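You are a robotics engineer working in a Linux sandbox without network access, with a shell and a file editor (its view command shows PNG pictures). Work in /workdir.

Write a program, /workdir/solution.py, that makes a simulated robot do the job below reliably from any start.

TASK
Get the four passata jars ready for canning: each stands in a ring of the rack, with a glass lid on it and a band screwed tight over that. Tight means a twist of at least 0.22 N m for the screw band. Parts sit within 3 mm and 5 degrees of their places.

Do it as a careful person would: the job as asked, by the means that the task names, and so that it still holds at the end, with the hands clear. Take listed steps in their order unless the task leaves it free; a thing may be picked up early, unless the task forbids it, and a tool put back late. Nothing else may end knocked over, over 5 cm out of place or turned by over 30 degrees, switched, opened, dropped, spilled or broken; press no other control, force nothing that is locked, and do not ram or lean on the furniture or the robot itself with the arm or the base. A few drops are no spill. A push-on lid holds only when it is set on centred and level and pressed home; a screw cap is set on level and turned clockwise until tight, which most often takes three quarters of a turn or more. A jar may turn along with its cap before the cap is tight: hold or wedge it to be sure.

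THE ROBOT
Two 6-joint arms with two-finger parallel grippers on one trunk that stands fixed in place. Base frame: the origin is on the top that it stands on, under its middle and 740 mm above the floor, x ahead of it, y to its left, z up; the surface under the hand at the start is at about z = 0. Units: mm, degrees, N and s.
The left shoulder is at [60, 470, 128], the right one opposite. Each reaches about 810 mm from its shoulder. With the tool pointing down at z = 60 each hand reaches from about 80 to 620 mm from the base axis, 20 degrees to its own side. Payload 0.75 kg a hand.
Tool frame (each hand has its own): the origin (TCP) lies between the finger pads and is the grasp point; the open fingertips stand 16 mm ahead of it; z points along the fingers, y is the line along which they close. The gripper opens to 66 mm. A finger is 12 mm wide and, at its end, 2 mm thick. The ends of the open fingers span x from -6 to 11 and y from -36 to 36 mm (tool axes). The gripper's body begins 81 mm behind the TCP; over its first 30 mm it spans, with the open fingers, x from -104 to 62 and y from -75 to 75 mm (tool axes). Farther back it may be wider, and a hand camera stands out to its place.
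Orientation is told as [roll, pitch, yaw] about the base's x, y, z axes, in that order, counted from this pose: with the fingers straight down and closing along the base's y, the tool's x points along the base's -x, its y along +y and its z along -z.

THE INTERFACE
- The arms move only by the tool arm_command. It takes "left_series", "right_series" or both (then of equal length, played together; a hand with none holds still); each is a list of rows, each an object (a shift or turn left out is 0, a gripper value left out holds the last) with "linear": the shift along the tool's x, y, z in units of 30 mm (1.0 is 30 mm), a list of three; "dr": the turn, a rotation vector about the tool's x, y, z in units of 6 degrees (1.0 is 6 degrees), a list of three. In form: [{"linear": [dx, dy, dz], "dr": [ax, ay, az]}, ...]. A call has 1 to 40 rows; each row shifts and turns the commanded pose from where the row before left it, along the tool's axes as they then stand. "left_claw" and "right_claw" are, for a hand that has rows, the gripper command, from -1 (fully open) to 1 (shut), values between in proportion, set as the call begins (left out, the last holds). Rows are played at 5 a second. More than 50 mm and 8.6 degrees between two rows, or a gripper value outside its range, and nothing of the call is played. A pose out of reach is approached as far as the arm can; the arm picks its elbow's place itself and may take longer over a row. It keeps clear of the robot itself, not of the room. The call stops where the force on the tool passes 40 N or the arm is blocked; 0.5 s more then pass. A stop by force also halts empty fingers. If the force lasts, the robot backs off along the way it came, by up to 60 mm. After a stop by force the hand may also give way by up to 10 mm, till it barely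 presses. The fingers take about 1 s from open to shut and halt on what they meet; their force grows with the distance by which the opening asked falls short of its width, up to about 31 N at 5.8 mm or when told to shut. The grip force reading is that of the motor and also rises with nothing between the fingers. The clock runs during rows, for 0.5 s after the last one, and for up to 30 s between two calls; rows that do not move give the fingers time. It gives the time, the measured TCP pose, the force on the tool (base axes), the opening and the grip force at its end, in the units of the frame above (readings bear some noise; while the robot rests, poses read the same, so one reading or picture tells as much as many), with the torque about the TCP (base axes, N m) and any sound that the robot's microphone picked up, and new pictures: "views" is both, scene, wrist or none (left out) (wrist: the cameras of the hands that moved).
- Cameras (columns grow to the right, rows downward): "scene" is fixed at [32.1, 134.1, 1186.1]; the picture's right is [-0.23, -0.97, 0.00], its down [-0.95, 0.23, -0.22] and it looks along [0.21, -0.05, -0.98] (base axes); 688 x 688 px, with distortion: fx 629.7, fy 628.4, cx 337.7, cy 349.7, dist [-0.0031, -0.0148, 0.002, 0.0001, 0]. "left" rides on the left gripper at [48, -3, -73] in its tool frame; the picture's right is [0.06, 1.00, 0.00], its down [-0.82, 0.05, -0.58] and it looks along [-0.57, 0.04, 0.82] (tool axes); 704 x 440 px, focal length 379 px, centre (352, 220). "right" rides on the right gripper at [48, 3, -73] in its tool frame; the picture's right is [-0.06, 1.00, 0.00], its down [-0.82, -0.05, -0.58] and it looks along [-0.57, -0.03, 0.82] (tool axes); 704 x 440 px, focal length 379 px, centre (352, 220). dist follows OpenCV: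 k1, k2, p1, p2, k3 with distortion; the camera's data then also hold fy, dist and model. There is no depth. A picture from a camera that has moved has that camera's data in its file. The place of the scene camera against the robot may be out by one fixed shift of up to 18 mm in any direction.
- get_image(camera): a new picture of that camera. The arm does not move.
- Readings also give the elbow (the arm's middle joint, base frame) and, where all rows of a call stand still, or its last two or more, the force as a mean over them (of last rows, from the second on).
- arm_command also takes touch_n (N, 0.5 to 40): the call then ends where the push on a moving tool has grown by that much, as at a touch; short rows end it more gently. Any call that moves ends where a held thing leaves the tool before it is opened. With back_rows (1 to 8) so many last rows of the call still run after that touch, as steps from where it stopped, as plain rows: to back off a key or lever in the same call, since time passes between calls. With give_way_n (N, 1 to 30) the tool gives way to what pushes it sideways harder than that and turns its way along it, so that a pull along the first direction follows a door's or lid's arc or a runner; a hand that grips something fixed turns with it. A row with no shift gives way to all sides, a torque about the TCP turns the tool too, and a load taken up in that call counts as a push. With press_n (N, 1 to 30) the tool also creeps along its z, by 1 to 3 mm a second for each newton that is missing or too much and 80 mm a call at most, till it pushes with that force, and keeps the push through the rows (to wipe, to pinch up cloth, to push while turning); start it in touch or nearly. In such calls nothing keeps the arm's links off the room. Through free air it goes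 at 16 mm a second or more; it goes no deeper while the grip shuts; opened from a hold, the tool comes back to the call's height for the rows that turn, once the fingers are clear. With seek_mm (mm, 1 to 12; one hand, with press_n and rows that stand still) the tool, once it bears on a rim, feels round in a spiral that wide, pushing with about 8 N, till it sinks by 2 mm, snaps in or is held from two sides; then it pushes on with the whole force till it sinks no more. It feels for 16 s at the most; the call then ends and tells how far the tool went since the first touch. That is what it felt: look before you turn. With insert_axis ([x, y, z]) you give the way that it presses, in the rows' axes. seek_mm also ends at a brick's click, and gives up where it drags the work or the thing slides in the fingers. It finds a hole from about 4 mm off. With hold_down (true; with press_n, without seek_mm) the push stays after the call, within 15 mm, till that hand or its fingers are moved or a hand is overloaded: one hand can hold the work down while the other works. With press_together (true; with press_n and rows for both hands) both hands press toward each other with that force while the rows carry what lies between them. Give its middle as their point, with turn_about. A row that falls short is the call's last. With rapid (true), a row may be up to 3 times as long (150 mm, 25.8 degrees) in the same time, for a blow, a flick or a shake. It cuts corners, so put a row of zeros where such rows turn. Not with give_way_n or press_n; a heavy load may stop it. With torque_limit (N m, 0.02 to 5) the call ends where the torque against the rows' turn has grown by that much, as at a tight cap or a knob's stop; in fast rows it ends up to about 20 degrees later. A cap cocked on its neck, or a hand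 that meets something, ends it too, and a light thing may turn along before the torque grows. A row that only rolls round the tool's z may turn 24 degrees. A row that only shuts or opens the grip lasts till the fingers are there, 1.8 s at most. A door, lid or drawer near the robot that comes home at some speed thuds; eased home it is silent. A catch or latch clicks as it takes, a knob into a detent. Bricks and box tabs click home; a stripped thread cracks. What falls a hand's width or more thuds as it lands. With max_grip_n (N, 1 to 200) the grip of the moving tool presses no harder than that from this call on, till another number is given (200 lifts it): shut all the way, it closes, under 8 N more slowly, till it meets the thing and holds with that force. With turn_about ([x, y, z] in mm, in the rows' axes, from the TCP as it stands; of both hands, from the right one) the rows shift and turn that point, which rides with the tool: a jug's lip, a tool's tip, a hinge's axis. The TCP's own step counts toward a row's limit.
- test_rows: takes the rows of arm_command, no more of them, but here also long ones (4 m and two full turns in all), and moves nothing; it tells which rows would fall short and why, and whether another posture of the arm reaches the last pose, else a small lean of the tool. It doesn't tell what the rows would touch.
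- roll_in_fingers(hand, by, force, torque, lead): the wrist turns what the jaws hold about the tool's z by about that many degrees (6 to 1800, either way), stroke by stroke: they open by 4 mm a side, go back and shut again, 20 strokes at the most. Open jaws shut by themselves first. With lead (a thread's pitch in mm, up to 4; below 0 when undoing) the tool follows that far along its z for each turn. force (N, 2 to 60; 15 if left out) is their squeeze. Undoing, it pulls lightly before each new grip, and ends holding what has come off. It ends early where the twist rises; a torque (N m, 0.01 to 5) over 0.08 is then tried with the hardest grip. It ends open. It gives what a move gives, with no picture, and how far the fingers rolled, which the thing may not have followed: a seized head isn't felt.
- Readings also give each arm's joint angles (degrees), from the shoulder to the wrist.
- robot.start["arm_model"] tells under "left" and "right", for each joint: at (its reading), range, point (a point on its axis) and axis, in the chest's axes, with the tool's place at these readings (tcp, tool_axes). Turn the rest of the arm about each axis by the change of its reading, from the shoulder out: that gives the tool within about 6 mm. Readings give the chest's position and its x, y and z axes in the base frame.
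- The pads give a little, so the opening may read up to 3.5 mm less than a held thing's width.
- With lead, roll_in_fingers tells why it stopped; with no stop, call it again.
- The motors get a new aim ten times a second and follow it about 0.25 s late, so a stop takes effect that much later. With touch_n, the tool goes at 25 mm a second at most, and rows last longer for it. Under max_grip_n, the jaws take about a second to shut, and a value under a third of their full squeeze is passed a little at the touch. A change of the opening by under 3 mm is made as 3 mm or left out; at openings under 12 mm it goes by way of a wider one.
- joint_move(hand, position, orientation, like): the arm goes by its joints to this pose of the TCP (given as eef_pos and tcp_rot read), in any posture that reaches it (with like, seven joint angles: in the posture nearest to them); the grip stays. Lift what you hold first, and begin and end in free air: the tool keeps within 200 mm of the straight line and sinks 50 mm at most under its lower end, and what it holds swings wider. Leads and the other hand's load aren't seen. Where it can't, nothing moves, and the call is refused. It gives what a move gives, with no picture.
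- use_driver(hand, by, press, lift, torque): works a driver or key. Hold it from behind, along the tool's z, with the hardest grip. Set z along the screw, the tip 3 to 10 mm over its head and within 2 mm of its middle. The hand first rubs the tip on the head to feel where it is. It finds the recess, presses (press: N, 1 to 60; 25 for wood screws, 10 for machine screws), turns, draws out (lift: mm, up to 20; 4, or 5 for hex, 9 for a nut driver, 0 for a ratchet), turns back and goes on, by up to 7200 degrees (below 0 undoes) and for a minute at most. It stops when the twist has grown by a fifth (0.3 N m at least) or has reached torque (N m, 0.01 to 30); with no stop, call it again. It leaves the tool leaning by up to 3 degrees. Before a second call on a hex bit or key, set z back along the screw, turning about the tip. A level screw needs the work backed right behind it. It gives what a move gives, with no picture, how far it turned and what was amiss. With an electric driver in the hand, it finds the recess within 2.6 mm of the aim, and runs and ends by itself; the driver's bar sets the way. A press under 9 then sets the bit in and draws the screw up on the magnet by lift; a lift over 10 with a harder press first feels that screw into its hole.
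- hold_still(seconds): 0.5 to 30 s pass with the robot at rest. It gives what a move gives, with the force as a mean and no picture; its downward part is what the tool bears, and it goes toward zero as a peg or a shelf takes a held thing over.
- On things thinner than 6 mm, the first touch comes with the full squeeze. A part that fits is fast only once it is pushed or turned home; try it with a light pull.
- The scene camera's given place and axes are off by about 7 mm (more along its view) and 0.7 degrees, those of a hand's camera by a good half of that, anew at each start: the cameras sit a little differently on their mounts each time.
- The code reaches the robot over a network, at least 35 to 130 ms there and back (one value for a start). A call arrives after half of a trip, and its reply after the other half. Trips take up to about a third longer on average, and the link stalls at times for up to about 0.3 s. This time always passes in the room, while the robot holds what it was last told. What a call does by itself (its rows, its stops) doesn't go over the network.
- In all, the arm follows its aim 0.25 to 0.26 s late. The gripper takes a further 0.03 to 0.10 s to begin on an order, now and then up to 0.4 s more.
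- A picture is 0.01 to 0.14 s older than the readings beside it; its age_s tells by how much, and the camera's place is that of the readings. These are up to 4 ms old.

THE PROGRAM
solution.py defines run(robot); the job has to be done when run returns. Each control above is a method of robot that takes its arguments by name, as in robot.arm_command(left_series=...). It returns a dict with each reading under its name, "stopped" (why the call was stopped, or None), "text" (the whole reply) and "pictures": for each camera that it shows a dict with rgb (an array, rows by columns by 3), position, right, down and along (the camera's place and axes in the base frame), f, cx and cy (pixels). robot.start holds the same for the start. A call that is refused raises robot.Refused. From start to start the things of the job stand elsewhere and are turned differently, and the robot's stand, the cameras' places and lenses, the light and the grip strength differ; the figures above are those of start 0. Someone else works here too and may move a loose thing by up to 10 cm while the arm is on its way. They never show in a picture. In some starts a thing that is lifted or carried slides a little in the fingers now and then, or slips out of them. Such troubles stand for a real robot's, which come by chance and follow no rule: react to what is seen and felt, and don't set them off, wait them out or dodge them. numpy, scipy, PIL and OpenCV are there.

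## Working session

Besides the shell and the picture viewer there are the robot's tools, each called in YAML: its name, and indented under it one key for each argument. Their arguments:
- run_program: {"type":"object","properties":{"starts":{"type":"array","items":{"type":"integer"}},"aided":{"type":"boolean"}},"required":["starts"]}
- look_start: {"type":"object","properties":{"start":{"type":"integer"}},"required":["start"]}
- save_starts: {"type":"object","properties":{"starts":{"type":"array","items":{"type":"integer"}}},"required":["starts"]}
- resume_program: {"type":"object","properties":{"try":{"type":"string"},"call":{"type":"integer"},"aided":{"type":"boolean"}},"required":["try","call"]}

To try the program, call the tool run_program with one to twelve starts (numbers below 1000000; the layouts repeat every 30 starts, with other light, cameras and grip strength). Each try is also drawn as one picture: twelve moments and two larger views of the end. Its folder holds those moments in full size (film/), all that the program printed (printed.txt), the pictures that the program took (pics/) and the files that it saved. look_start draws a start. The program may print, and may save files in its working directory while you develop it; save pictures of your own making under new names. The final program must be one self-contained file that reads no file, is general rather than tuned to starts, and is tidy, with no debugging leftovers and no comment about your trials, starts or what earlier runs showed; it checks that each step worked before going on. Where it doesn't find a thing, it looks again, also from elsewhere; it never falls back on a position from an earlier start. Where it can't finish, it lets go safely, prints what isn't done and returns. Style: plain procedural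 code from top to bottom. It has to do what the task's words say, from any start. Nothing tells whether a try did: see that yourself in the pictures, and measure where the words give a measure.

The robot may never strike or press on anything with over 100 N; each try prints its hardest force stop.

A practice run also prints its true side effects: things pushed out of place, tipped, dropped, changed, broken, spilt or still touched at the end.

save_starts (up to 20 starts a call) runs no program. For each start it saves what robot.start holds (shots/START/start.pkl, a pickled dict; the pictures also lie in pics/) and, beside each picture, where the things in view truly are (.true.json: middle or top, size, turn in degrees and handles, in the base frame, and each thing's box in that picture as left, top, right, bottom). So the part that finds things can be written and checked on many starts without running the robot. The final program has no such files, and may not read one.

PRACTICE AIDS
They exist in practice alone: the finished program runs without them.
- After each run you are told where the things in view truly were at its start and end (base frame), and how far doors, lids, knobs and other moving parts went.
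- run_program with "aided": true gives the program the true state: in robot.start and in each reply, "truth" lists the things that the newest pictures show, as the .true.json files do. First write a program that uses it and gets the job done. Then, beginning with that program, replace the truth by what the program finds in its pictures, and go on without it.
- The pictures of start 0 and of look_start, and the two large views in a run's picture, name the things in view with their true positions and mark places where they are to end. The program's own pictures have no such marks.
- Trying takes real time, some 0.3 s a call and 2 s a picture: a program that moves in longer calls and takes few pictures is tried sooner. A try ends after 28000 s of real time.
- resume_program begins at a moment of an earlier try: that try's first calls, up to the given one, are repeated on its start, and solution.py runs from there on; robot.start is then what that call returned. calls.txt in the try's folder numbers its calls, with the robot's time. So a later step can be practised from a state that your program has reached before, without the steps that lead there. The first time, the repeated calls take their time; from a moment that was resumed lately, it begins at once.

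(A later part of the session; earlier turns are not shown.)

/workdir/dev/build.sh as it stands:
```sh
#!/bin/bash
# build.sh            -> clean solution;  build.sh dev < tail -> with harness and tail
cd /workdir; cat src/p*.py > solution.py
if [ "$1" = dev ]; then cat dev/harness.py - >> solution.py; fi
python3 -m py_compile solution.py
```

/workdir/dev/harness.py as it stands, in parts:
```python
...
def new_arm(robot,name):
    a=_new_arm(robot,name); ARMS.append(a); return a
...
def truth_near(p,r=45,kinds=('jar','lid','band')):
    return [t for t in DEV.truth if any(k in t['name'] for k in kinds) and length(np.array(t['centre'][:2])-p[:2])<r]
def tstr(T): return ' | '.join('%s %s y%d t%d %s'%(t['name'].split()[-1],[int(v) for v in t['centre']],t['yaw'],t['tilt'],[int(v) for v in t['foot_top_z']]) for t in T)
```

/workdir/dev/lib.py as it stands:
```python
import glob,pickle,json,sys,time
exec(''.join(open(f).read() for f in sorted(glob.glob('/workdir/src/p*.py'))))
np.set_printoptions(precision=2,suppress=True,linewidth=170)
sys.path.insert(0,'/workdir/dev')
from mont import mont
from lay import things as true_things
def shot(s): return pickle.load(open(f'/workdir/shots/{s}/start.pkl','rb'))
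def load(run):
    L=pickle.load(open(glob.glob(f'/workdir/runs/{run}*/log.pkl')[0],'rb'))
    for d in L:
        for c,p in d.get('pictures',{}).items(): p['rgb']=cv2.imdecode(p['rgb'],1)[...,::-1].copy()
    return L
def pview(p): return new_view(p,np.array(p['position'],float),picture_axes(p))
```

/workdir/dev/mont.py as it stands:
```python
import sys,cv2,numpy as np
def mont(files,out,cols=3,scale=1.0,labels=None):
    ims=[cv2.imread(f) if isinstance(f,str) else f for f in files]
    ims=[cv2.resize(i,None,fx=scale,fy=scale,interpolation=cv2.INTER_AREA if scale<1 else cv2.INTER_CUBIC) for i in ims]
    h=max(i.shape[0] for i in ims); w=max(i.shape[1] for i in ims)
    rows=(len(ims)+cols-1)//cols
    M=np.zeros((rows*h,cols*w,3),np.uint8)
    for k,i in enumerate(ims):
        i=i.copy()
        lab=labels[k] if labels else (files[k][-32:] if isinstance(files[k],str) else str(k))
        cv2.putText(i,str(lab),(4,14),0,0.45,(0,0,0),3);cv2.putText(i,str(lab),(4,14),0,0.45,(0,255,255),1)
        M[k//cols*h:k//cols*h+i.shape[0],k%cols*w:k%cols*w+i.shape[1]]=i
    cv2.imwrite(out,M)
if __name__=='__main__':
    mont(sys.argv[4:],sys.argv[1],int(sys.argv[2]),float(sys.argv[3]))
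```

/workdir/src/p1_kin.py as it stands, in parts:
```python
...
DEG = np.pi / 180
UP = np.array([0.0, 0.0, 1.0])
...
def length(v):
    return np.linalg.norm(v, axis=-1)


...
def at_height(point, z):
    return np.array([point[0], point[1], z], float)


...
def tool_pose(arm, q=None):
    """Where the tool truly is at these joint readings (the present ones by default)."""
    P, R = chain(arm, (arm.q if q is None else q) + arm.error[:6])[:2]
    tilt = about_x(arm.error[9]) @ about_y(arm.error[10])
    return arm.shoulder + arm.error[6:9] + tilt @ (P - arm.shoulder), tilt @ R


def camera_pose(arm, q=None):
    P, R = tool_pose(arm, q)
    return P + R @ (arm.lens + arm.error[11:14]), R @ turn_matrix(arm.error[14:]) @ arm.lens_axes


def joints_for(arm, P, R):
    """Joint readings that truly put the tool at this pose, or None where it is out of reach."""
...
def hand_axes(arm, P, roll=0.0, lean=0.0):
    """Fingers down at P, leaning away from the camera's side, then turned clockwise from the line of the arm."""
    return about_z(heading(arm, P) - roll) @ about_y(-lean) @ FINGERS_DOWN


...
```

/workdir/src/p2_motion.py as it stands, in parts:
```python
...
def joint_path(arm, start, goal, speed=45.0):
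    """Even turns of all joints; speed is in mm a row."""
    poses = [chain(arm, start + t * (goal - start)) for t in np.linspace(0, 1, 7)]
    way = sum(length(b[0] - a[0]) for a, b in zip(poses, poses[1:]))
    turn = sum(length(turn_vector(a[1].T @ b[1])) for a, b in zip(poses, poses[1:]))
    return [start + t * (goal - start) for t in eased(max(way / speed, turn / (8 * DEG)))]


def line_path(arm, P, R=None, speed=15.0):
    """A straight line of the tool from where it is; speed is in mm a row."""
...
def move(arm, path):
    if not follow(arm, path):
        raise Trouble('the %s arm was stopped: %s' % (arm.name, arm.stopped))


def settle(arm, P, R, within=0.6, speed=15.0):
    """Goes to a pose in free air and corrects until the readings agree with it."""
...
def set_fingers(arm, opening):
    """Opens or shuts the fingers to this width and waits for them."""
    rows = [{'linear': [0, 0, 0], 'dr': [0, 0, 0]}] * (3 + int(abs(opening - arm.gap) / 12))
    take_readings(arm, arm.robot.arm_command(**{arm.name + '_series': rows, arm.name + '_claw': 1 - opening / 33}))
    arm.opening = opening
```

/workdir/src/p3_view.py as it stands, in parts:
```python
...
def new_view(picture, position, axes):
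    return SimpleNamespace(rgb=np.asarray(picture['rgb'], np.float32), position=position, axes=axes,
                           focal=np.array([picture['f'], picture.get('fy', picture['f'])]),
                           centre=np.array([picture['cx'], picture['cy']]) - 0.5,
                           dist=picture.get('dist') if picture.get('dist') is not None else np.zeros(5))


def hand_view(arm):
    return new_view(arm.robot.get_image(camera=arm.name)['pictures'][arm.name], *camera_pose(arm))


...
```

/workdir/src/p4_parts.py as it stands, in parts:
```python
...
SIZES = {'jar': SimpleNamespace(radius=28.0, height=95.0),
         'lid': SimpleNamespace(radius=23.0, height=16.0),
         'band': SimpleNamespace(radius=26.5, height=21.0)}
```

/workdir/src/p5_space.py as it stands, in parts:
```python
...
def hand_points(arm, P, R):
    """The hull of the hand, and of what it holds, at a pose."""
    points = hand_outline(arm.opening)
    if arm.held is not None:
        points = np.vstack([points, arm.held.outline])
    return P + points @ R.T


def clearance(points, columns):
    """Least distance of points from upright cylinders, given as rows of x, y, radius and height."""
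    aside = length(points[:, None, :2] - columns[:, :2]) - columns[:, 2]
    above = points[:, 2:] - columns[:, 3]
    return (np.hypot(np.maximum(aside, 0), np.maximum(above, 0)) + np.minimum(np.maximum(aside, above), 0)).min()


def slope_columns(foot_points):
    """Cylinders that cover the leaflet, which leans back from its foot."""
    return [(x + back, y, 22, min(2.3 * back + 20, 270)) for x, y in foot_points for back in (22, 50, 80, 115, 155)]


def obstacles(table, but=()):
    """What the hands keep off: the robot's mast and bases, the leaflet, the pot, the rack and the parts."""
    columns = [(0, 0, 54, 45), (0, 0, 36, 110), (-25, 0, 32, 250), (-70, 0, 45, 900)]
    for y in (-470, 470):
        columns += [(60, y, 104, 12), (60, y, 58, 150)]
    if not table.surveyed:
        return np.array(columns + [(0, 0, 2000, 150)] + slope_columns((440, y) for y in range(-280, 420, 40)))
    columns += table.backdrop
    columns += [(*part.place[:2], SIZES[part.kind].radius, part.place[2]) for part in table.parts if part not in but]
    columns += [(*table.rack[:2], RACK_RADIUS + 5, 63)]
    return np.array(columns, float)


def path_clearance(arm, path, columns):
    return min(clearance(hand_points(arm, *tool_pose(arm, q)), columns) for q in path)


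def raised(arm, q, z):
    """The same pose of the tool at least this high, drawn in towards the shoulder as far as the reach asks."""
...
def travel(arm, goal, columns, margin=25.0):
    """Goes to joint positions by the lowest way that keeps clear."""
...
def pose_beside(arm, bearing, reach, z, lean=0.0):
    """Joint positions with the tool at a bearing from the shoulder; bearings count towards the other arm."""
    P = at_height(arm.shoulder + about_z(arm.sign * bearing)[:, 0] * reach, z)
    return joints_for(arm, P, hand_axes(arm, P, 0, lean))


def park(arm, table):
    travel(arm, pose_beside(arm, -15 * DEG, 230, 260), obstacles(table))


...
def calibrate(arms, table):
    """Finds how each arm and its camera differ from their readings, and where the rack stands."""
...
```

```bash
cd /workdir; cat >> src/p5_space.py <<'E'


SURVEY_POSES = [(190, -80), (190, -35), (400, -20), (400, 10), (190, 10), (190, 55), (400, 40), (400, 65), (400, 85),
                (190, 100)]
E
dev/build.sh dev <<'E'
@guarded
def run(robot):
    arms=[new_arm(robot,n) for n in('left','right')]
    table=SimpleNamespace(surveyed=False,parts=[],backdrop=[],rack=None,yaw=0.)
    for a in arms: park(a,table)
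    DEV.tag='cal'; calibrate(arms,table)
    DEV.tag='survey'; T=[]
    for a in arms:
        for r,b in SURVEY_POSES:
            travel(a,pose_beside(a,b*DEG,r,270,-12*DEG),obstacles(table)); hand_view(a)
            for t in DEV.truth:
                if not any(length(np.array(t['centre'])-u['centre'])<5 for u in T): T.append(t)
        park(a,table)
    for t in T:
        k=t['name'].split()[-1]
        if k in SIZES: table.parts.append(SimpleNamespace(kind=k,place=at_height(t['centre'],SIZES[k].height),id=len(table.parts)))
        if k=='leaflet': table.backdrop=slope_columns((t['centre'][0]-105,t['centre'][1]+y) for y in range(-210,211,35))
    if not table.backdrop: table.backdrop=slope_columns((480,y) for y in range(-240,380,35))
    table.surveyed=True
    print('t',DEV.time,len(table.parts),'parts')
    for a in arms:
        for p in [p for p in table.parts if (p.place[1]>0)==(a.name=='left')]:
          try:
            DEV.tag='look'; cols=obstacles(table,[p]); gz={'jar':92,'lid':19,'band':21}[p.kind]; G=at_height(p.place,gz)
            opts=[(clearance(hand_points(a,G,hand_axes(a,G,r*DEG)),cols).clip(None,25)-abs(r)*.02,r) for r in range(-150,151,15) if joints_for(a,G+UP*60,hand_axes(a,G,r*DEG)) is not None]
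            if not opts: print('no reach',p.place); continue
            R=hand_axes(a,G,max(opts)[1]*DEG)
            travel(a,joints_for(a,G+UP*60,R),obstacles(table)); hand_view(a)
            t=truth_near(G,20)
            if not t: print('MOVED t',DEV.time,p.kind,p.place,tstr(truth_near(G,130))); continue
            settle(a,G,R,1.5,8); set_fingers(a,0); gap=a.gap
            DEV.tag='held'; a.load=3. if p.kind=='jar' else 0
            move(a,line_path(a,G+UP*60,R)); hand_view(a)
            def rel():
                t=truth_near(tool_pose(a)[0],150,[p.kind]); t.sort(key=lambda t:length(np.array(t['centre'])-tool_pose(a)[0]))
                P,Rr=tool_pose(a); return (np.round(Rr.T@(t[0]['centre']-P)).tolist(),t[0]['tilt']) if t else None
            r1=rel(); q=a.q.copy()
            hi=raised(a,q,gz+125); move(a,joint_path(a,q,hi)); far=hi+[a.sign*.3,0,0,0,0,0]
            if path_clearance(a,joint_path(a,hi,far),obstacles(table))<25: far=hi-[a.sign*.2,0,0,0,0,0]
            move(a,joint_path(a,hi,far)); move(a,joint_path(a,far,hi)); move(a,joint_path(a,hi,q)); hand_view(a); r2=rel()
            print('t',DEV.time,p.kind,G[:2],'clear %.0f'%max(opts)[0],'gap',gap,a.gap,r1,r2)
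            a.load=0
            settle(a,G,R,2.5,8); set_fingers(a,66); move(a,line_path(a,G+UP*60,R))
          except Trouble as e:
            print('TROUBLE',p.kind,p.place,tool_pose(a)[0],a.gap,str(e)[:200]); a.load=0
            DEV.tag='drop'; set_fingers(a,66); move(a,joint_path(a,a.q,raised(a,a.q,200))); hand_view(a); print(tstr(truth_near(tool_pose(a)[0],200)))
        park(a,table)
E
```

```text
(no output)
```

run_program:
  starts: [1,3,5,7,8,10,12,20]
  aided: true

```text
start 1: the program ran to its end; ended at 216 s after 85 calls; force stops 0; side effects: none; picture: runs/014_start1/film.png
truly, at the start (base frame, mm): canning rack middle [332.0, 124.0, 31.0], turned -96.0 degrees; passata jar middle [203.0, 347.0, 48.0], turned -178.0 degrees; glass lid middle [144.0, 127.0, 8.0], turned -87.0 degrees; passata jar middle [312.0, 438.0, 48.0], turned 108.0 degrees; passata jar middle [430.0, 296.0, 48.0], turned -32.0 degrees; glass lid middle [423.0, -401.0, 8.0], turned -35.0 degrees; passata jar middle [359.0, 533.0, 48.0], turned 100.0 degrees; glass lid middle [477.0, -212.0, 8.0], turned -160.0 degrees; screw band middle [325.0, -71.0, 11.0], turned 152.0 degrees; screw band middle [375.0, -254.0, 11.0], turned 154.0 degrees; screw band middle [98.0, -273.0, 11.0], turned 35.0 degrees; screw band middle [147.0, -175.0, 11.0], turned 12.0 degrees; canner load leaflet middle [598.0, 98.0, 133.0], turned -86.0 degrees
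truly, at the end (base frame, mm): canning rack middle [332.0, 124.0, 31.0], turned -96.0 degrees; passata jar middle [203.0, 347.0, 48.0], turned -178.0 degrees; glass lid middle [144.0, 127.0, 8.0], turned -87.0 degrees; passata jar middle [312.0, 438.0, 48.0], turned 108.0 degrees; glass lid middle [256.0, -192.0, 8.0], turned 81.0 degrees; passata jar middle [430.0, 296.0, 48.0], turned -32.0 degrees; glass lid middle [423.0, -401.0, 8.0], turned -35.0 degrees; passata jar middle [359.0, 533.0, 48.0], turned 100.0 degrees; glass lid middle [477.0, -212.0, 8.0], turned -160.0 degrees; screw band middle [325.0, -71.0, 11.0], turned 152.0 degrees; screw band middle [375.0, -254.0, 11.0], turned 154.0 degrees; screw band middle [98.0, -273.0, 11.0], turned 35.0 degrees; screw band middle [147.0, -175.0, 11.0], turned 12.0 degrees; canner pot middle [595.0, 585.0, 80.0], turned -90.0 degrees; oak stave middle [160.0, -870.0, 56.0], turned -90.0 degrees; oak stave middle [100.0, -870.0, 56.0], turned -90.0 degrees
t 216.0 12 parts
Traceback (most recent call last):
  File "solution.py", line 639, in run
    try: fn(Spy(robot))
         ~~^^^^^^^^^^^^
  File "solution.py", line 669, in run
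    DEV.tag='look'; cols=obstacles(table,[p]); gz={'jar':92,'lid':19,'band':21}[p.kind]; G=at_height(p.place,gz)
                         ~~~~~~~~~^^^^^^^^^^^
  File "solution.py", line 467, in obstacles
    columns += [(*part.place[:2], SIZES[part.kind].radius, part.place[2]) for part in table.parts if part not in but]
                                                                                                     ^^^^^^^^^^^^^^^
ValueError: The truth value of an array with more than one element is ambiguous. Use a.any() or a.all()

start 3: the program ran to its end; ended at 209 s after 84 calls; force stops 0; side effects: none; picture: runs/014_start3/film.png
truly, at the start (base frame, mm): canning rack middle [369.0, 139.0, 31.0], turned -92.0 degrees; passata jar middle [252.0, 522.0, 48.0], turned 126.0 degrees; glass lid middle [409.0, -96.0, 8.0], turned 137.0 degrees; passata jar middle [156.0, 221.0, 48.0], turned -156.0 degrees; glass lid middle [155.0, 97.0, 8.0], turned -151.0 degrees; passata jar middle [376.0, 386.0, 48.0], turned 38.0 degrees; glass lid middle [184.0, -290.0, 8.0], turned 167.0 degrees; passata jar middle [380.0, 568.0, 48.0], turned 147.0 degrees; glass lid middle [66.0, -96.0, 8.0], turned -145.0 degrees; screw band middle [326.0, -56.0, 11.0], turned 80.0 degrees; screw band middle [297.0, -195.0, 11.0], turned 30.0 degrees; screw band middle [227.0, -78.0, 11.0], turned 112.0 degrees; screw band middle [563.0, -246.0, 11.0], turned 19.0 degrees; canner load leaflet middle [593.0, 90.0, 133.0], turned -88.0 degrees
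truly, at the end (base frame, mm): canning rack middle [369.0, 139.0, 31.0], turned -92.0 degrees; glass lid middle [409.0, -96.0, 8.0], turned 137.0 degrees; passata jar middle [156.0, 221.0, 48.0], turned -156.0 degrees; glass lid middle [155.0, 97.0, 8.0], turned -151.0 degrees; passata jar middle [376.0, 386.0, 48.0], turned 38.0 degrees; glass lid middle [184.0, -290.0, 8.0], turned 167.0 degrees; passata jar middle [380.0, 568.0, 48.0], turned 147.0 degrees; glass lid middle [66.0, -96.0, 8.0], turned -145.0 degrees; screw band middle [326.0, -56.0, 11.0], turned 80.0 degrees; screw band middle [297.0, -195.0, 11.0], turned 30.0 degrees; screw band middle [227.0, -78.0, 11.0], turned 112.0 degrees; screw band middle [563.0, -246.0, 11.0], turned 19.0 degrees; canner pot middle [595.0, 585.0, 80.0], turned -90.0 degrees
t 209.3 12 parts
Traceback (most recent call last):
  File "solution.py", line 639, in run
    try: fn(Spy(robot))
         ~~^^^^^^^^^^^^
  File "solution.py", line 669, in run
    DEV.tag='look'; cols=obstacles(table,[p]); gz={'jar':92,'lid':19,'band':21}[p.kind]; G=at_height(p.place,gz)
                         ~~~~~~~~~^^^^^^^^^^^
  File "solution.py", line 467, in obstacles
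    columns += [(*part.place[:2], SIZES[part.kind].radius, part.place[2]) for part in table.parts if part not in but]
                                                                                                     ^^^^^^^^^^^^^^^
ValueError: The truth value of an array with more than one element is ambiguous. Use a.any() or a.all()

start 5: the program ran to its end; ended at 218 s after 84 calls; force stops 0; side effects: none; picture: runs/014_start5/film.png
truly, at the start (base frame, mm): canning rack middle [320.0, -65.0, 31.0], turned -90.0 degrees; passata jar middle [171.0, 120.0, 48.0], turned 94.0 degrees; glass lid middle [530.0, -365.0, 8.0], turned -91.0 degrees; passata jar middle [203.0, 323.0, 48.0], turned -59.0 degrees; glass lid middle [379.0, -259.0, 8.0], turned 150.0 degrees; passata jar middle [334.0, 112.0, 48.0], turned 20.0 degrees; glass lid middle [21.0, -166.0, 8.0], turned 160.0 degrees; passata jar middle [399.0, 217.0, 48.0], turned -180.0 degrees; glass lid middle [204.0, -360.0, 8.0], turned -37.0 degrees; screw band middle [154.0, -217.0, 11.0], turned 41.0 degrees; screw band middle [287.0, -353.0, 11.0], turned 171.0 degrees; screw band middle [287.0, -561.0, 11.0], turned 157.0 degrees; screw band middle [400.0, -416.0, 11.0], turned -12.0 degrees; canner load leaflet middle [542.0, -46.0, 133.0], turned -88.0 degrees
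truly, at the end (base frame, mm): canning rack middle [320.0, -65.0, 31.0], turned -90.0 degrees; passata jar middle [171.0, 120.0, 48.0], turned 94.0 degrees; glass lid middle [530.0, -365.0, 8.0], turned -91.0 degrees; passata jar middle [203.0, 323.0, 48.0], turned -59.0 degrees; glass lid middle [379.0, -259.0, 8.0], turned 150.0 degrees; passata jar middle [334.0, 112.0, 48.0], turned 20.0 degrees; glass lid middle [21.0, -166.0, 8.0], turned 160.0 degrees; passata jar middle [399.0, 217.0, 48.0], turned -180.0 degrees; glass lid middle [204.0, -360.0, 8.0], turned -37.0 degrees; screw band middle [154.0, -217.0, 11.0], turned 41.0 degrees; screw band middle [287.0, -353.0, 11.0], turned 171.0 degrees; screw band middle [287.0, -561.0, 11.0], turned 157.0 degrees; screw band middle [400.0, -416.0, 11.0], turned -12.0 degrees; canner pot middle [595.0, 385.0, 80.0], turned -90.0 degrees
t 218.1 12 parts
Traceback (most recent call last):
  File "solution.py", line 639, in run
    try: fn(Spy(robot))
         ~~^^^^^^^^^^^^
  File "solution.py", line 669, in run
    DEV.tag='look'; cols=obstacles(table,[p]); gz={'jar':92,'lid':19,'band':21}[p.kind]; G=at_height(p.place,gz)
                         ~~~~~~~~~^^^^^^^^^^^
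  File "solution.py", line 467, in obstacles
    columns += [(*part.place[:2], SIZES[part.kind].radius, part.place[2]) for part in table.parts if part not in but]
                                                                                                     ^^^^^^^^^^^^^^^
ValueError: The truth value of an array with more than one element is ambiguous. Use a.any() or a.all()

start 7: the program ran to its end; ended at 243 s after 87 calls; force stops 0; side effects: none; picture: runs/014_start7/film.png
truly, at the start (base frame, mm): canning rack middle [295.0, 73.0, 31.0], turned -97.0 degrees; passata jar middle [96.0, 288.0, 48.0], turned -153.0 degrees; glass lid middle [386.0, -281.0, 8.0], turned 92.0 degrees; passata jar middle [192.0, 244.0, 48.0], turned 160.0 degrees; glass lid middle [280.0, -317.0, 8.0], turned -1.0 degrees; passata jar middle [228.0, 434.0, 48.0], turned 168.0 degrees; glass lid middle [347.0, -373.0, 8.0], turned -94.0 degrees; passata jar middle [291.0, 277.0, 48.0], turned -172.0 degrees; glass lid middle [112.0, -39.0, 8.0], turned -87.0 degrees; screw band middle [336.0, -183.0, 11.0], turned -167.0 degrees; screw band middle [268.0, -436.0, 11.0], turned 55.0 degrees; screw band middle [124.0, -186.0, 11.0], turned 54.0 degrees; screw band middle [373.0, -100.0, 11.0], turned 179.0 degrees; canner load leaflet middle [596.0, -30.0, 133.0], turned -93.0 degrees
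truly, at the end (base frame, mm): canning rack middle [295.0, 73.0, 31.0], turned -97.0 degrees; passata jar middle [96.0, 288.0, 48.0], turned -153.0 degrees; glass lid middle [386.0, -281.0, 8.0], turned 92.0 degrees; passata jar middle [192.0, 244.0, 48.0], turned 160.0 degrees; glass lid middle [280.0, -317.0, 8.0], turned -1.0 degrees; passata jar middle [228.0, 434.0, 48.0], turned 168.0 degrees; glass lid middle [347.0, -373.0, 8.0], turned -94.0 degrees; passata jar middle [291.0, 277.0, 48.0], turned -172.0 degrees; glass lid middle [112.0, -39.0, 8.0], turned -87.0 degrees; screw band middle [336.0, -183.0, 11.0], turned -167.0 degrees; screw band middle [268.0, -436.0, 11.0], turned 55.0 degrees; screw band middle [124.0, -186.0, 11.0], turned 54.0 degrees; screw band middle [373.0, -100.0, 11.0], turned 179.0 degrees; canner pot middle [595.0, 485.0, 80.0], turned -90.0 degrees
t 243.1 12 parts
Traceback (most recent call last):
  File "solution.py", line 639, in run
    try: fn(Spy(robot))
         ~~^^^^^^^^^^^^
  File "solution.py", line 669, in run
    DEV.tag='look'; cols=obstacles(table,[p]); gz={'jar':92,'lid':19,'band':21}[p.kind]; G=at_height(p.place,gz)
                         ~~~~~~~~~^^^^^^^^^^^
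  File "solution.py", line 467, in obstacles
    columns += [(*part.place[:2], SIZES[part.kind].radius, part.place[2]) for part in table.parts if part not in but]
                                                                                                     ^^^^^^^^^^^^^^^
ValueError: The truth value of an array with more than one element is ambiguous. Use a.any() or a.all()

start 8: the program ran to its end; ended at 253 s after 88 calls; force stops 0; side effects: none; picture: runs/014_start8/film.png
truly, at the start (base frame, mm): canning rack middle [332.0, 29.0, 31.0], turned -83.0 degrees; passata jar middle [431.0, 280.0, 48.0], turned -120.0 degrees; glass lid middle [262.0, -407.0, 8.0], turned -36.0 degrees; passata jar middle [210.0, 339.0, 48.0], turned 76.0 degrees; glass lid middle [155.0, 105.0, 8.0], turned 21.0 degrees; passata jar middle [329.0, 231.0, 48.0], turned -69.0 degrees; glass lid middle [453.0, -165.0, 8.0], turned -171.0 degrees; passata jar middle [312.0, 489.0, 48.0], turned -151.0 degrees; glass lid middle [289.0, -134.0, 8.0], turned 71.0 degrees; screw band middle [284.0, -319.0, 11.0], turned 65.0 degrees; screw band middle [488.0, -387.0, 11.0], turned 49.0 degrees; screw band middle [207.0, -231.0, 11.0], turned 37.0 degrees; screw band middle [556.0, -178.0, 11.0], turned -138.0 degrees; canner load leaflet middle [604.0, 133.0, 133.0], turned -92.0 degrees
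truly, at the end (base frame, mm): canning rack middle [332.0, 29.0, 31.0], turned -83.0 degrees; passata jar middle [431.0, 280.0, 48.0], turned -120.0 degrees; glass lid middle [262.0, -407.0, 8.0], turned -36.0 degrees; passata jar middle [210.0, 339.0, 48.0], turned 76.0 degrees; glass lid middle [155.0, 105.0, 8.0], turned 21.0 degrees; passata jar middle [329.0, 231.0, 48.0], turned -69.0 degrees; glass lid middle [453.0, -165.0, 8.0], turned -171.0 degrees; passata jar middle [312.0, 489.0, 48.0], turned -151.0 degrees; screw band middle [284.0, -319.0, 11.0], turned 65.0 degrees; screw band middle [488.0, -387.0, 11.0], turned 49.0 degrees; screw band middle [207.0, -231.0, 11.0], turned 37.0 degrees; canner pot middle [595.0, 535.0, 80.0], turned -90.0 degrees
t 253.2 12 parts
Traceback (most recent call last):
  File "solution.py", line 639, in run
    try: fn(Spy(robot))
         ~~^^^^^^^^^^^^
  File "solution.py", line 669, in run
    DEV.tag='look'; cols=obstacles(table,[p]); gz={'jar':92,'lid':19,'band':21}[p.kind]; G=at_height(p.place,gz)
                         ~~~~~~~~~^^^^^^^^^^^
  File "solution.py", line 467, in obstacles
    columns += [(*part.place[:2], SIZES[part.kind].radius, part.place[2]) for part in table.parts if part not in but]
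                                                                                                     ^^^^^^^^^^^^^^^
ValueError: The truth value of an array with more than one element is ambiguous. Use a.any() or a.all()

start 10: the program ran to its end; ended at 213 s after 84 calls; force stops 0; side effects: none; picture: runs/014_start10/film.png
truly, at the start (base frame, mm): canning rack middle [345.0, 39.0, 31.0], turned -92.0 degrees; passata jar middle [98.0, 149.0, 48.0], turned -61.0 degrees; glass lid middle [162.0, -111.0, 8.0], turned -9.0 degrees; passata jar middle [403.0, 216.0, 48.0], turned -103.0 degrees; glass lid middle [173.0, -268.0, 8.0], turned -106.0 degrees; glass lid middle [449.0, -148.0, 8.0], turned 152.0 degrees; passata jar middle [374.0, 308.0, 48.0], turned -48.0 degrees; glass lid middle [351.0, -292.0, 8.0], turned 131.0 degrees; screw band middle [453.0, -239.0, 11.0], turned 6.0 degrees; screw band middle [345.0, -455.0, 11.0], turned 67.0 degrees; screw band middle [279.0, -146.0, 11.0], turned 162.0 degrees; screw band middle [156.0, -355.0, 11.0], turned 176.0 degrees; canner load leaflet middle [616.0, 50.0, 133.0], turned -93.0 degrees
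truly, at the end (base frame, mm): canning rack middle [345.0, 39.0, 31.0], turned -92.0 degrees; passata jar middle [98.0, 149.0, 48.0], turned -61.0 degrees; glass lid middle [162.0, -111.0, 8.0], turned -9.0 degrees; passata jar middle [403.0, 216.0, 48.0], turned -103.0 degrees; glass lid middle [173.0, -268.0, 8.0], turned -106.0 degrees; passata jar middle [250.0, 346.0, 48.0], turned 25.0 degrees; glass lid middle [449.0, -148.0, 8.0], turned 152.0 degrees; passata jar middle [374.0, 308.0, 48.0], turned -48.0 degrees; glass lid middle [351.0, -292.0, 8.0], turned 131.0 degrees; screw band middle [453.0, -239.0, 11.0], turned 6.0 degrees; screw band middle [345.0, -455.0, 11.0], turned 67.0 degrees; screw band middle [279.0, -146.0, 11.0], turned 162.0 degrees; screw band middle [156.0, -355.0, 11.0], turned 176.0 degrees; canner pot middle [595.0, 485.0, 80.0], turned -90.0 degrees
t 212.9 12 parts
Traceback (most recent call last):
  File "solution.py", line 639, in run
    try: fn(Spy(robot))
         ~~^^^^^^^^^^^^
  File "solution.py", line 669, in run
    DEV.tag='look'; cols=obstacles(table,[p]); gz={'jar':92,'lid':19,'band':21}[p.kind]; G=at_height(p.place,gz)
                         ~~~~~~~~~^^^^^^^^^^^
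  File "solution.py", line 467, in obstacles
    columns += [(*part.place[:2], SIZES[part.kind].radius, part.place[2]) for part in table.parts if part not in but]
                                                                                                     ^^^^^^^^^^^^^^^
ValueError: The truth value of an array with more than one element is ambiguous. Use a.any() or a.all()

start 12: the program ran to its end; ended at 242 s after 88 calls; force stops 0; side effects: none; picture: runs/014_start12/film.png
truly, at the start (base frame, mm): canning rack middle [258.0, 79.0, 31.0], turned 178.0 degrees; passata jar middle [409.0, 250.0, 48.0], turned -71.0 degrees; glass lid middle [281.0, -157.0, 8.0], turned 40.0 degrees; passata jar middle [66.0, 241.0, 48.0], turned 7.0 degrees; glass lid middle [220.0, -366.0, 8.0], turned -140.0 degrees; passata jar middle [274.0, 278.0, 48.0], turned -129.0 degrees; glass lid middle [233.0, -509.0, 8.0], turned -14.0 degrees; passata jar middle [376.0, 475.0, 48.0], turned -97.0 degrees; glass lid middle [365.0, -420.0, 8.0], turned 76.0 degrees; screw band middle [427.0, -196.0, 11.0], turned 67.0 degrees; screw band middle [142.0, -90.0, 11.0], turned -103.0 degrees; screw band middle [422.0, -311.0, 11.0], turned -120.0 degrees; screw band middle [128.0, -205.0, 11.0], turned 73.0 degrees; canner load leaflet middle [616.0, -31.0, 133.0], turned -87.0 degrees
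truly, at the end (base frame, mm): canning rack middle [258.0, 79.0, 31.0], turned 178.0 degrees; passata jar middle [409.0, 250.0, 48.0], turned -71.0 degrees; glass lid middle [281.0, -157.0, 8.0], turned 40.0 degrees; passata jar middle [66.0, 241.0, 48.0], turned 7.0 degrees; glass lid middle [220.0, -366.0, 8.0], turned -140.0 degrees; passata jar middle [274.0, 278.0, 48.0], turned -129.0 degrees; glass lid middle [233.0, -509.0, 8.0], turned -14.0 degrees; passata jar middle [376.0, 475.0, 48.0], turned -97.0 degrees; glass lid middle [365.0, -420.0, 8.0], turned 76.0 degrees; screw band middle [427.0, -196.0, 11.0], turned 67.0 degrees; screw band middle [142.0, -90.0, 11.0], turned -103.0 degrees; screw band middle [422.0, -311.0, 11.0], turned -120.0 degrees; screw band middle [128.0, -205.0, 11.0], turned 73.0 degrees; canner pot middle [595.0, 485.0, 80.0], turned -90.0 degrees
t 242.0 12 parts
Traceback (most recent call last):
  File "solution.py", line 639, in run
    try: fn(Spy(robot))
         ~~^^^^^^^^^^^^
  File "solution.py", line 669, in run
    DEV.tag='look'; cols=obstacles(table,[p]); gz={'jar':92,'lid':19,'band':21}[p.kind]; G=at_height(p.place,gz)
                         ~~~~~~~~~^^^^^^^^^^^
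  File "solution.py", line 467, in obstacles
    columns += [(*part.place[:2], SIZES[part.kind].radius, part.place[2]) for part in table.parts if part not in but]
                                                                                                     ^^^^^^^^^^^^^^^
ValueError: The truth value of an array with more than one element is ambiguous. Use a.any() or a.all()

start 20: the program ran to its end; ended at 202 s after 80 calls; force stops 0; side effects: none; picture: runs/014_start20/film.png
truly, at the start (base frame, mm): canning rack middle [224.0, 114.0, 31.0], turned 86.0 degrees; passata jar middle [103.0, 327.0, 48.0], turned -82.0 degrees; glass lid middle [295.0, -130.0, 8.0], turned -160.0 degrees; passata jar middle [426.0, 255.0, 48.0], turned -136.0 degrees; glass lid middle [278.0, -326.0, 8.0], turned -9.0 degrees; passata jar middle [443.0, 91.0, 48.0], turned 26.0 degrees; passata jar middle [255.0, 387.0, 48.0], turned -20.0 degrees; glass lid middle [456.0, -101.0, 8.0], turned -180.0 degrees; screw band middle [275.0, -48.0, 11.0], turned -109.0 degrees; screw band middle [557.0, -186.0, 11.0], turned 158.0 degrees; screw band middle [306.0, -237.0, 11.0], turned -60.0 degrees; screw band middle [420.0, -7.0, 11.0], turned -166.0 degrees; canner load leaflet middle [611.0, 132.0, 133.0], turned -88.0 degrees
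truly, at the end (base frame, mm): canning rack middle [224.0, 114.0, 31.0], turned 86.0 degrees; passata jar middle [103.0, 327.0, 48.0], turned -82.0 degrees; glass lid middle [295.0, -130.0, 8.0], turned -160.0 degrees; passata jar middle [426.0, 255.0, 48.0], turned -136.0 degrees; glass lid middle [278.0, -326.0, 8.0], turned -9.0 degrees; passata jar middle [255.0, 387.0, 48.0], turned -20.0 degrees; glass lid middle [456.0, -101.0, 8.0], turned -180.0 degrees; screw band middle [275.0, -48.0, 11.0], turned -109.0 degrees; screw band middle [557.0, -186.0, 11.0], turned 158.0 degrees; screw band middle [306.0, -237.0, 11.0], turned -60.0 degrees; screw band middle [420.0, -7.0, 11.0], turned -166.0 degrees
t 201.8 12 parts
Traceback (most recent call last):
  File "solution.py", line 639, in run
    try: fn(Spy(robot))
         ~~^^^^^^^^^^^^
  File "solution.py", line 669, in run
    DEV.tag='look'; cols=obstacles(table,[p]); gz={'jar':92,'lid':19,'band':21}[p.kind]; G=at_height(p.place,gz)
                         ~~~~~~~~~^^^^^^^^^^^
  File "solution.py", line 467, in obstacles
    columns += [(*part.place[:2], SIZES[part.kind].radius, part.place[2]) for part in table.parts if part not in but]
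                                                                                                     ^^^^^^^^^^^^^^^
ValueError: The truth value of an array with more than one element is ambiguous. Use a.any() or a.all()
```

```bash
cd /workdir; python3 - <<'E'
f='/workdir/src/p5_space.py'; s=open(f).read()
s=s.replace("def obstacles(table, but=()):","def obstacles(table, but=None):").replace("if part not in but]","if part is not but]")
open(f,'w').write(s)
s=open('/workdir/solution.py').read()
open('/tmp/tail.py','w').write(s[s.index('@guarded'):].replace('obstacles(table,[p])','obstacles(table,p)'))
E
dev/build.sh dev < /tmp/tail.py
```

```text
(no output)
```

run_program:
  starts: [13]
  aided: true

```text
start 13: the program ran to its end; ended at 555 s after 265 calls; force stops 1, the hardest at 48 N; side effects: none; picture: runs/015_start13/film.png
truly, at the start (base frame, mm): canning rack middle [369.0, 155.0, 31.0], turned 84.0 degrees; passata jar middle [247.0, 435.0, 48.0], turned 155.0 degrees; glass lid middle [171.0, -60.0, 8.0], turned -121.0 degrees; passata jar middle [294.0, 322.0, 48.0], turned -99.0 degrees; glass lid middle [200.0, -151.0, 8.0], turned -87.0 degrees; passata jar middle [429.0, 335.0, 48.0], turned -176.0 degrees; glass lid middle [363.0, -45.0, 8.0], turned 30.0 degrees; passata jar middle [391.0, 570.0, 48.0], turned 150.0 degrees; glass lid middle [285.0, -146.0, 8.0], turned 162.0 degrees; screw band middle [158.0, 175.0, 11.0], turned -38.0 degrees; screw band middle [546.0, -343.0, 11.0], turned -160.0 degrees; screw band middle [248.0, -277.0, 11.0], turned 161.0 degrees; screw band middle [528.0, -211.0, 11.0], turned 80.0 degrees; canner load leaflet middle [607.0, 131.0, 133.0], turned -87.0 degrees
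truly, at the end (base frame, mm): canning rack middle [369.0, 155.0, 31.0], turned 84.0 degrees; passata jar middle [248.0, 437.0, 48.0], turned 156.0 degrees; glass lid middle [181.0, -62.0, 8.0], turned -117.0 degrees; passata jar middle [295.0, 328.0, 48.0], turned -99.0 degrees; glass lid middle [207.0, -155.0, 8.0], turned -89.0 degrees; passata jar middle [431.0, 341.0, 48.0], turned -176.0 degrees; glass lid middle [372.0, -46.0, 8.0], turned 43.0 degrees; glass lid middle [290.0, -153.0, 8.0], turned 164.0 degrees; screw band middle [159.0, 175.0, 11.0], turned -38.0 degrees; screw band middle [548.0, -348.0, 11.0], turned -162.0 degrees; screw band middle [252.0, -282.0, 11.0], turned 162.0 degrees; screw band middle [532.0, -216.0, 11.0], turned 81.0 degrees; canner pot middle [595.0, 585.0, 80.0], turned -90.0 degrees
t 209.6 12 parts
t 228.4 jar [247. 435.] clear 25 gap 45.1 45.1 ([-0.0, 1.0, 45.0], 1) ([-1.0, 2.0, 45.0], 3)
t 254.6 jar [294. 322.] clear 25 gap 45.8 45.8 ([-2.0, 6.0, 45.0], 0) ([-2.0, 6.0, 45.0], 0)
t 282.8 jar [429. 335.] clear 25 gap 46.5 45.8 ([0.0, 6.0, 45.0], 1) ([-0.0, 5.0, 45.0], 1)
t 311.4 jar [391. 570.] clear 25 gap 45.1 45.1 ([-0.0, -5.0, 45.0], 1) ([-0.0, -5.0, 46.0], 1)
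  STOP t 327.7 call 145 ['play', 'follow', 'follow', 'move', 'settle', 'run'] stopped in row 12 (left hand): the force on the tool passed its limit at 48 N (the readings are from after the stop); the commanded pose is now the measured one
TROUBLE band [158. 175.  21.] [153.1  174.21  36.52] 66.1 the left arm was stopped: stopped in row 12 (left hand): the force on the tool passed its limit at 48 N (the readings are from after the stop); the commanded pose is now the measured one
band [159, 175, 11] y-38 t0 [0, 21]
t 363.5 lid [171. -60.] clear 25 gap 44.1 44.1 ([-0.0, -10.0, 11.0], 0) ([0.0, -10.0, 11.0], 0)
t 391.3 lid [ 200. -151.] clear 25 gap 44.4 44.4 ([-1.0, -8.0, 10.0], 0) ([-1.0, -9.0, 10.0], 0)
t 423.0 lid [363. -45.] clear 25 gap 44.1 44.1 ([-4.0, -9.0, 11.0], 0) ([-3.0, -9.0, 11.0], 1)
t 455.0 lid [ 285. -146.] clear 25 gap 44.1 44.1 ([0.0, -7.0, 10.0], 1) ([0.0, -7.0, 9.0], 1)
t 484.7 band [ 546. -343.] clear 25 gap 52.1 52.1 ([1.0, -5.0, 12.0], 1) ([0.0, -5.0, 12.0], 1)
t 512.9 band [ 248. -277.] clear 25 gap 51.8 51.8 ([0.0, -6.0, 11.0], 0) ([0.0, -8.0, 11.0], 1)
t 542.9 band [ 528. -211.] clear 25 gap 52.5 52.5 ([0.0, -6.0, 11.0], 1) ([0.0, -7.0, 10.0], 2)
```

```bash
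cd /workdir/dev; cat >> lib.py <<'E'
def mkarm(h,d,err=None):
    s=1 if h=='right' else -1; a=d['arms'][h]
    return SimpleNamespace(name=h,sign=s,shoulder=np.array([60.,-470*s,128]),q=a['q'],error=a['error'] if err is None else err,lens=a['lens'],lens_axes=a['lens_axes'],load=0,bias=np.zeros(6),opening=a.get('opening',66),held=None)
def views(run,tags=None):
    L=pickle.load(open(glob.glob(f'/workdir/runs/{run}*/log.pkl')[0],'rb')); out=[]
    for d in L:
        if d['call']=='get_image' and d['hand']!='scene' and (tags is None or d['tag'] in tags):
            h=d['hand']; a=mkarm(h,d,L[-1]['arms'][h]['error']); p=dict(d['pictures'][h]); p['rgb']=cv2.imdecode(p['rgb'],1)[...,::-1].copy()
            v=new_view(p,*camera_pose(a)); v.arm=a; v.d=d; out.append(v)
    return out
def bgr(v): return v.rgb[...,::-1].astype(np.uint8).copy()
E
cat > t6.py <<'E'
from lib import *
V=views('014_start3',['survey'])
mont([bgr(v) for v in V[0:20:2]]+[bgr(v) for v in views('014_start8',['survey'])[1:20:4]]+[bgr(views('014_start20',['survey'])[6])],'/workdir/view/a.png',4,.7)
E
python3 t6.py
```

```text
(no output)
```

View /workdir/view/a.png

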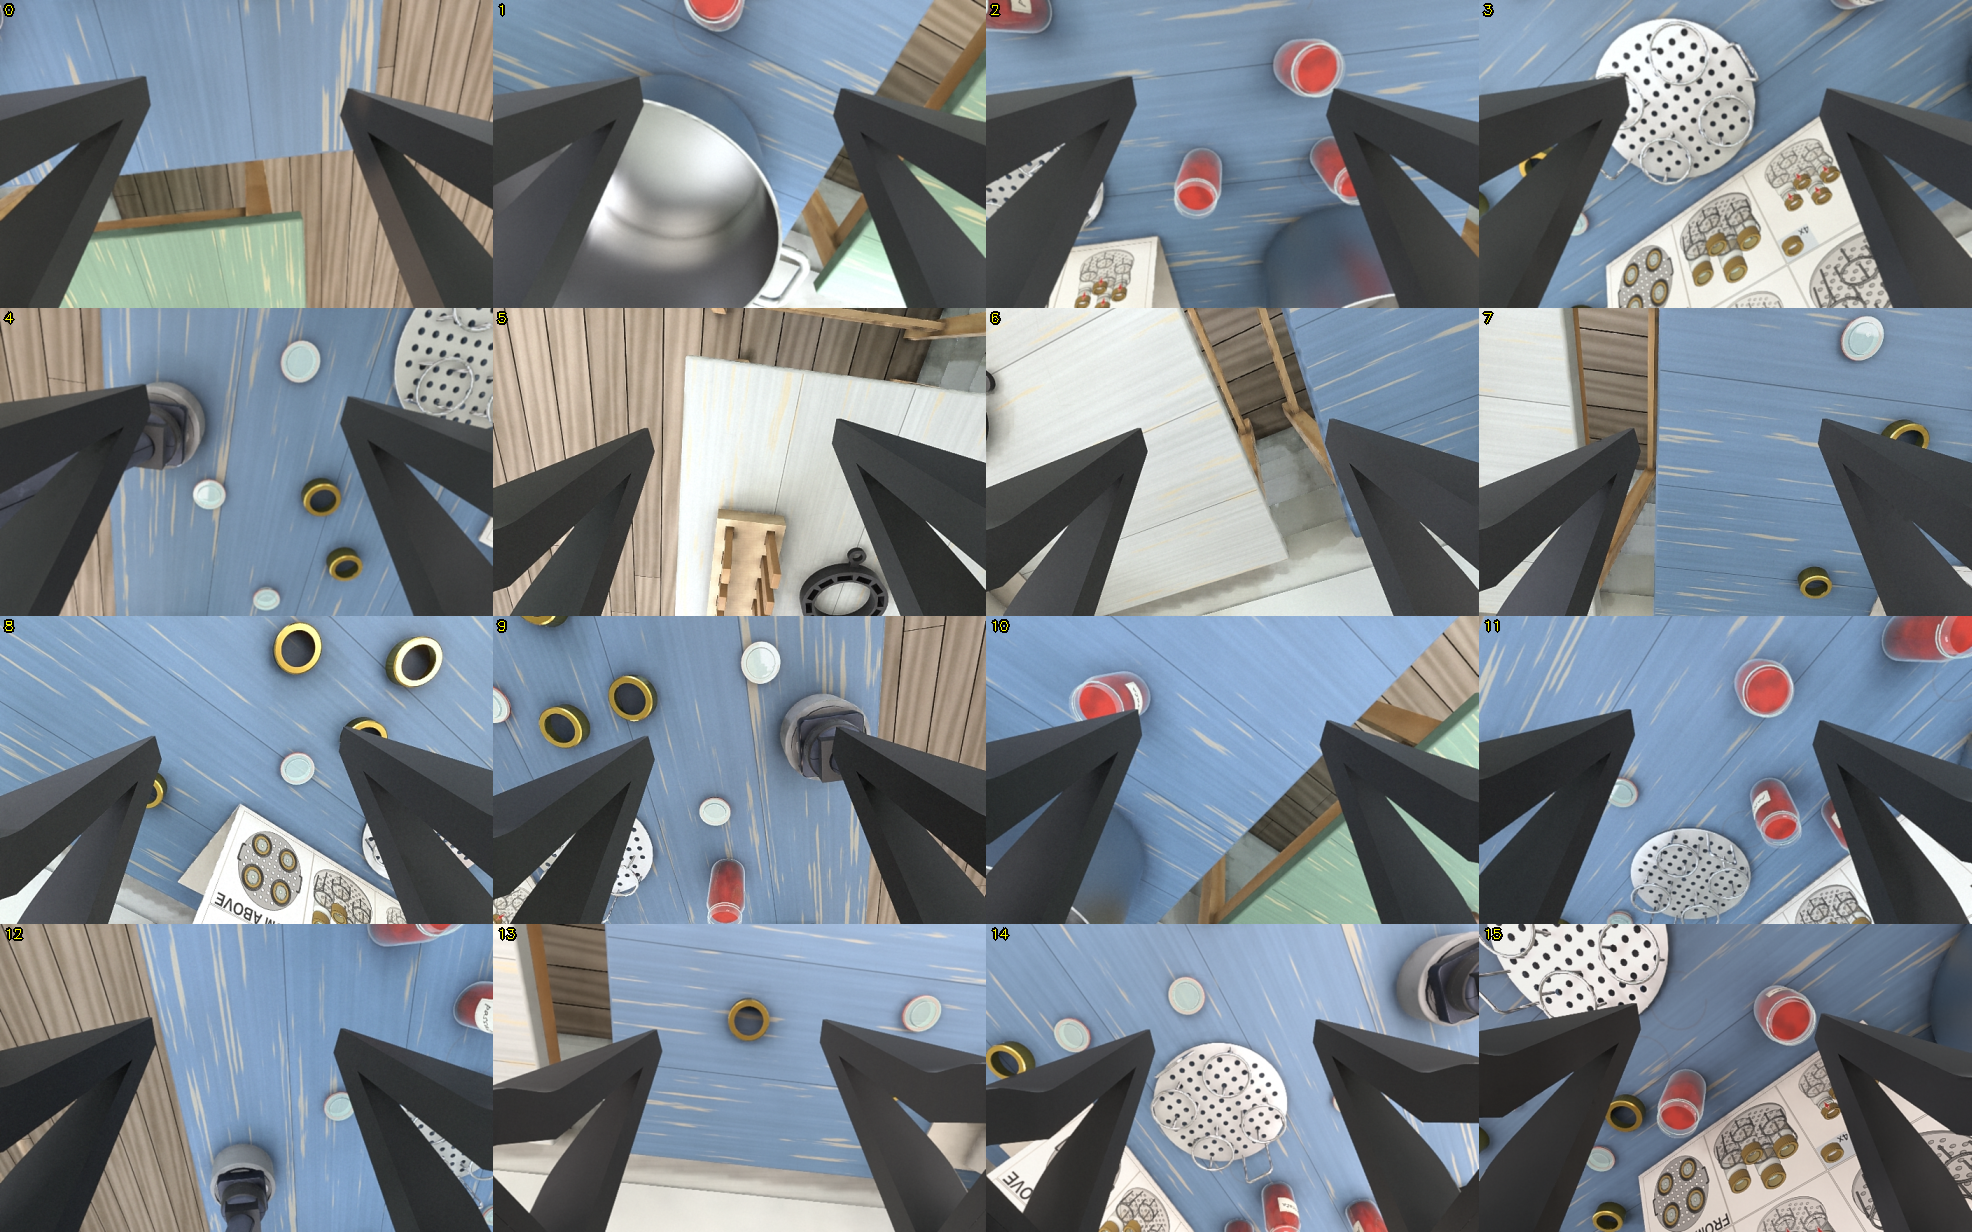

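```bash
cd /workdir/dev; cat > t6.py <<'E'
from lib import *
V=views('015_start13',['look','held'])
idx=[0,1,3,4,6,7,12,14,15,17,26,27]
mont([bgr(V[i])[0:290,200:500] for i in idx],'/workdir/view/a.png',4,1.6)
E
python3 t6.py
```

```text
(no output)
```

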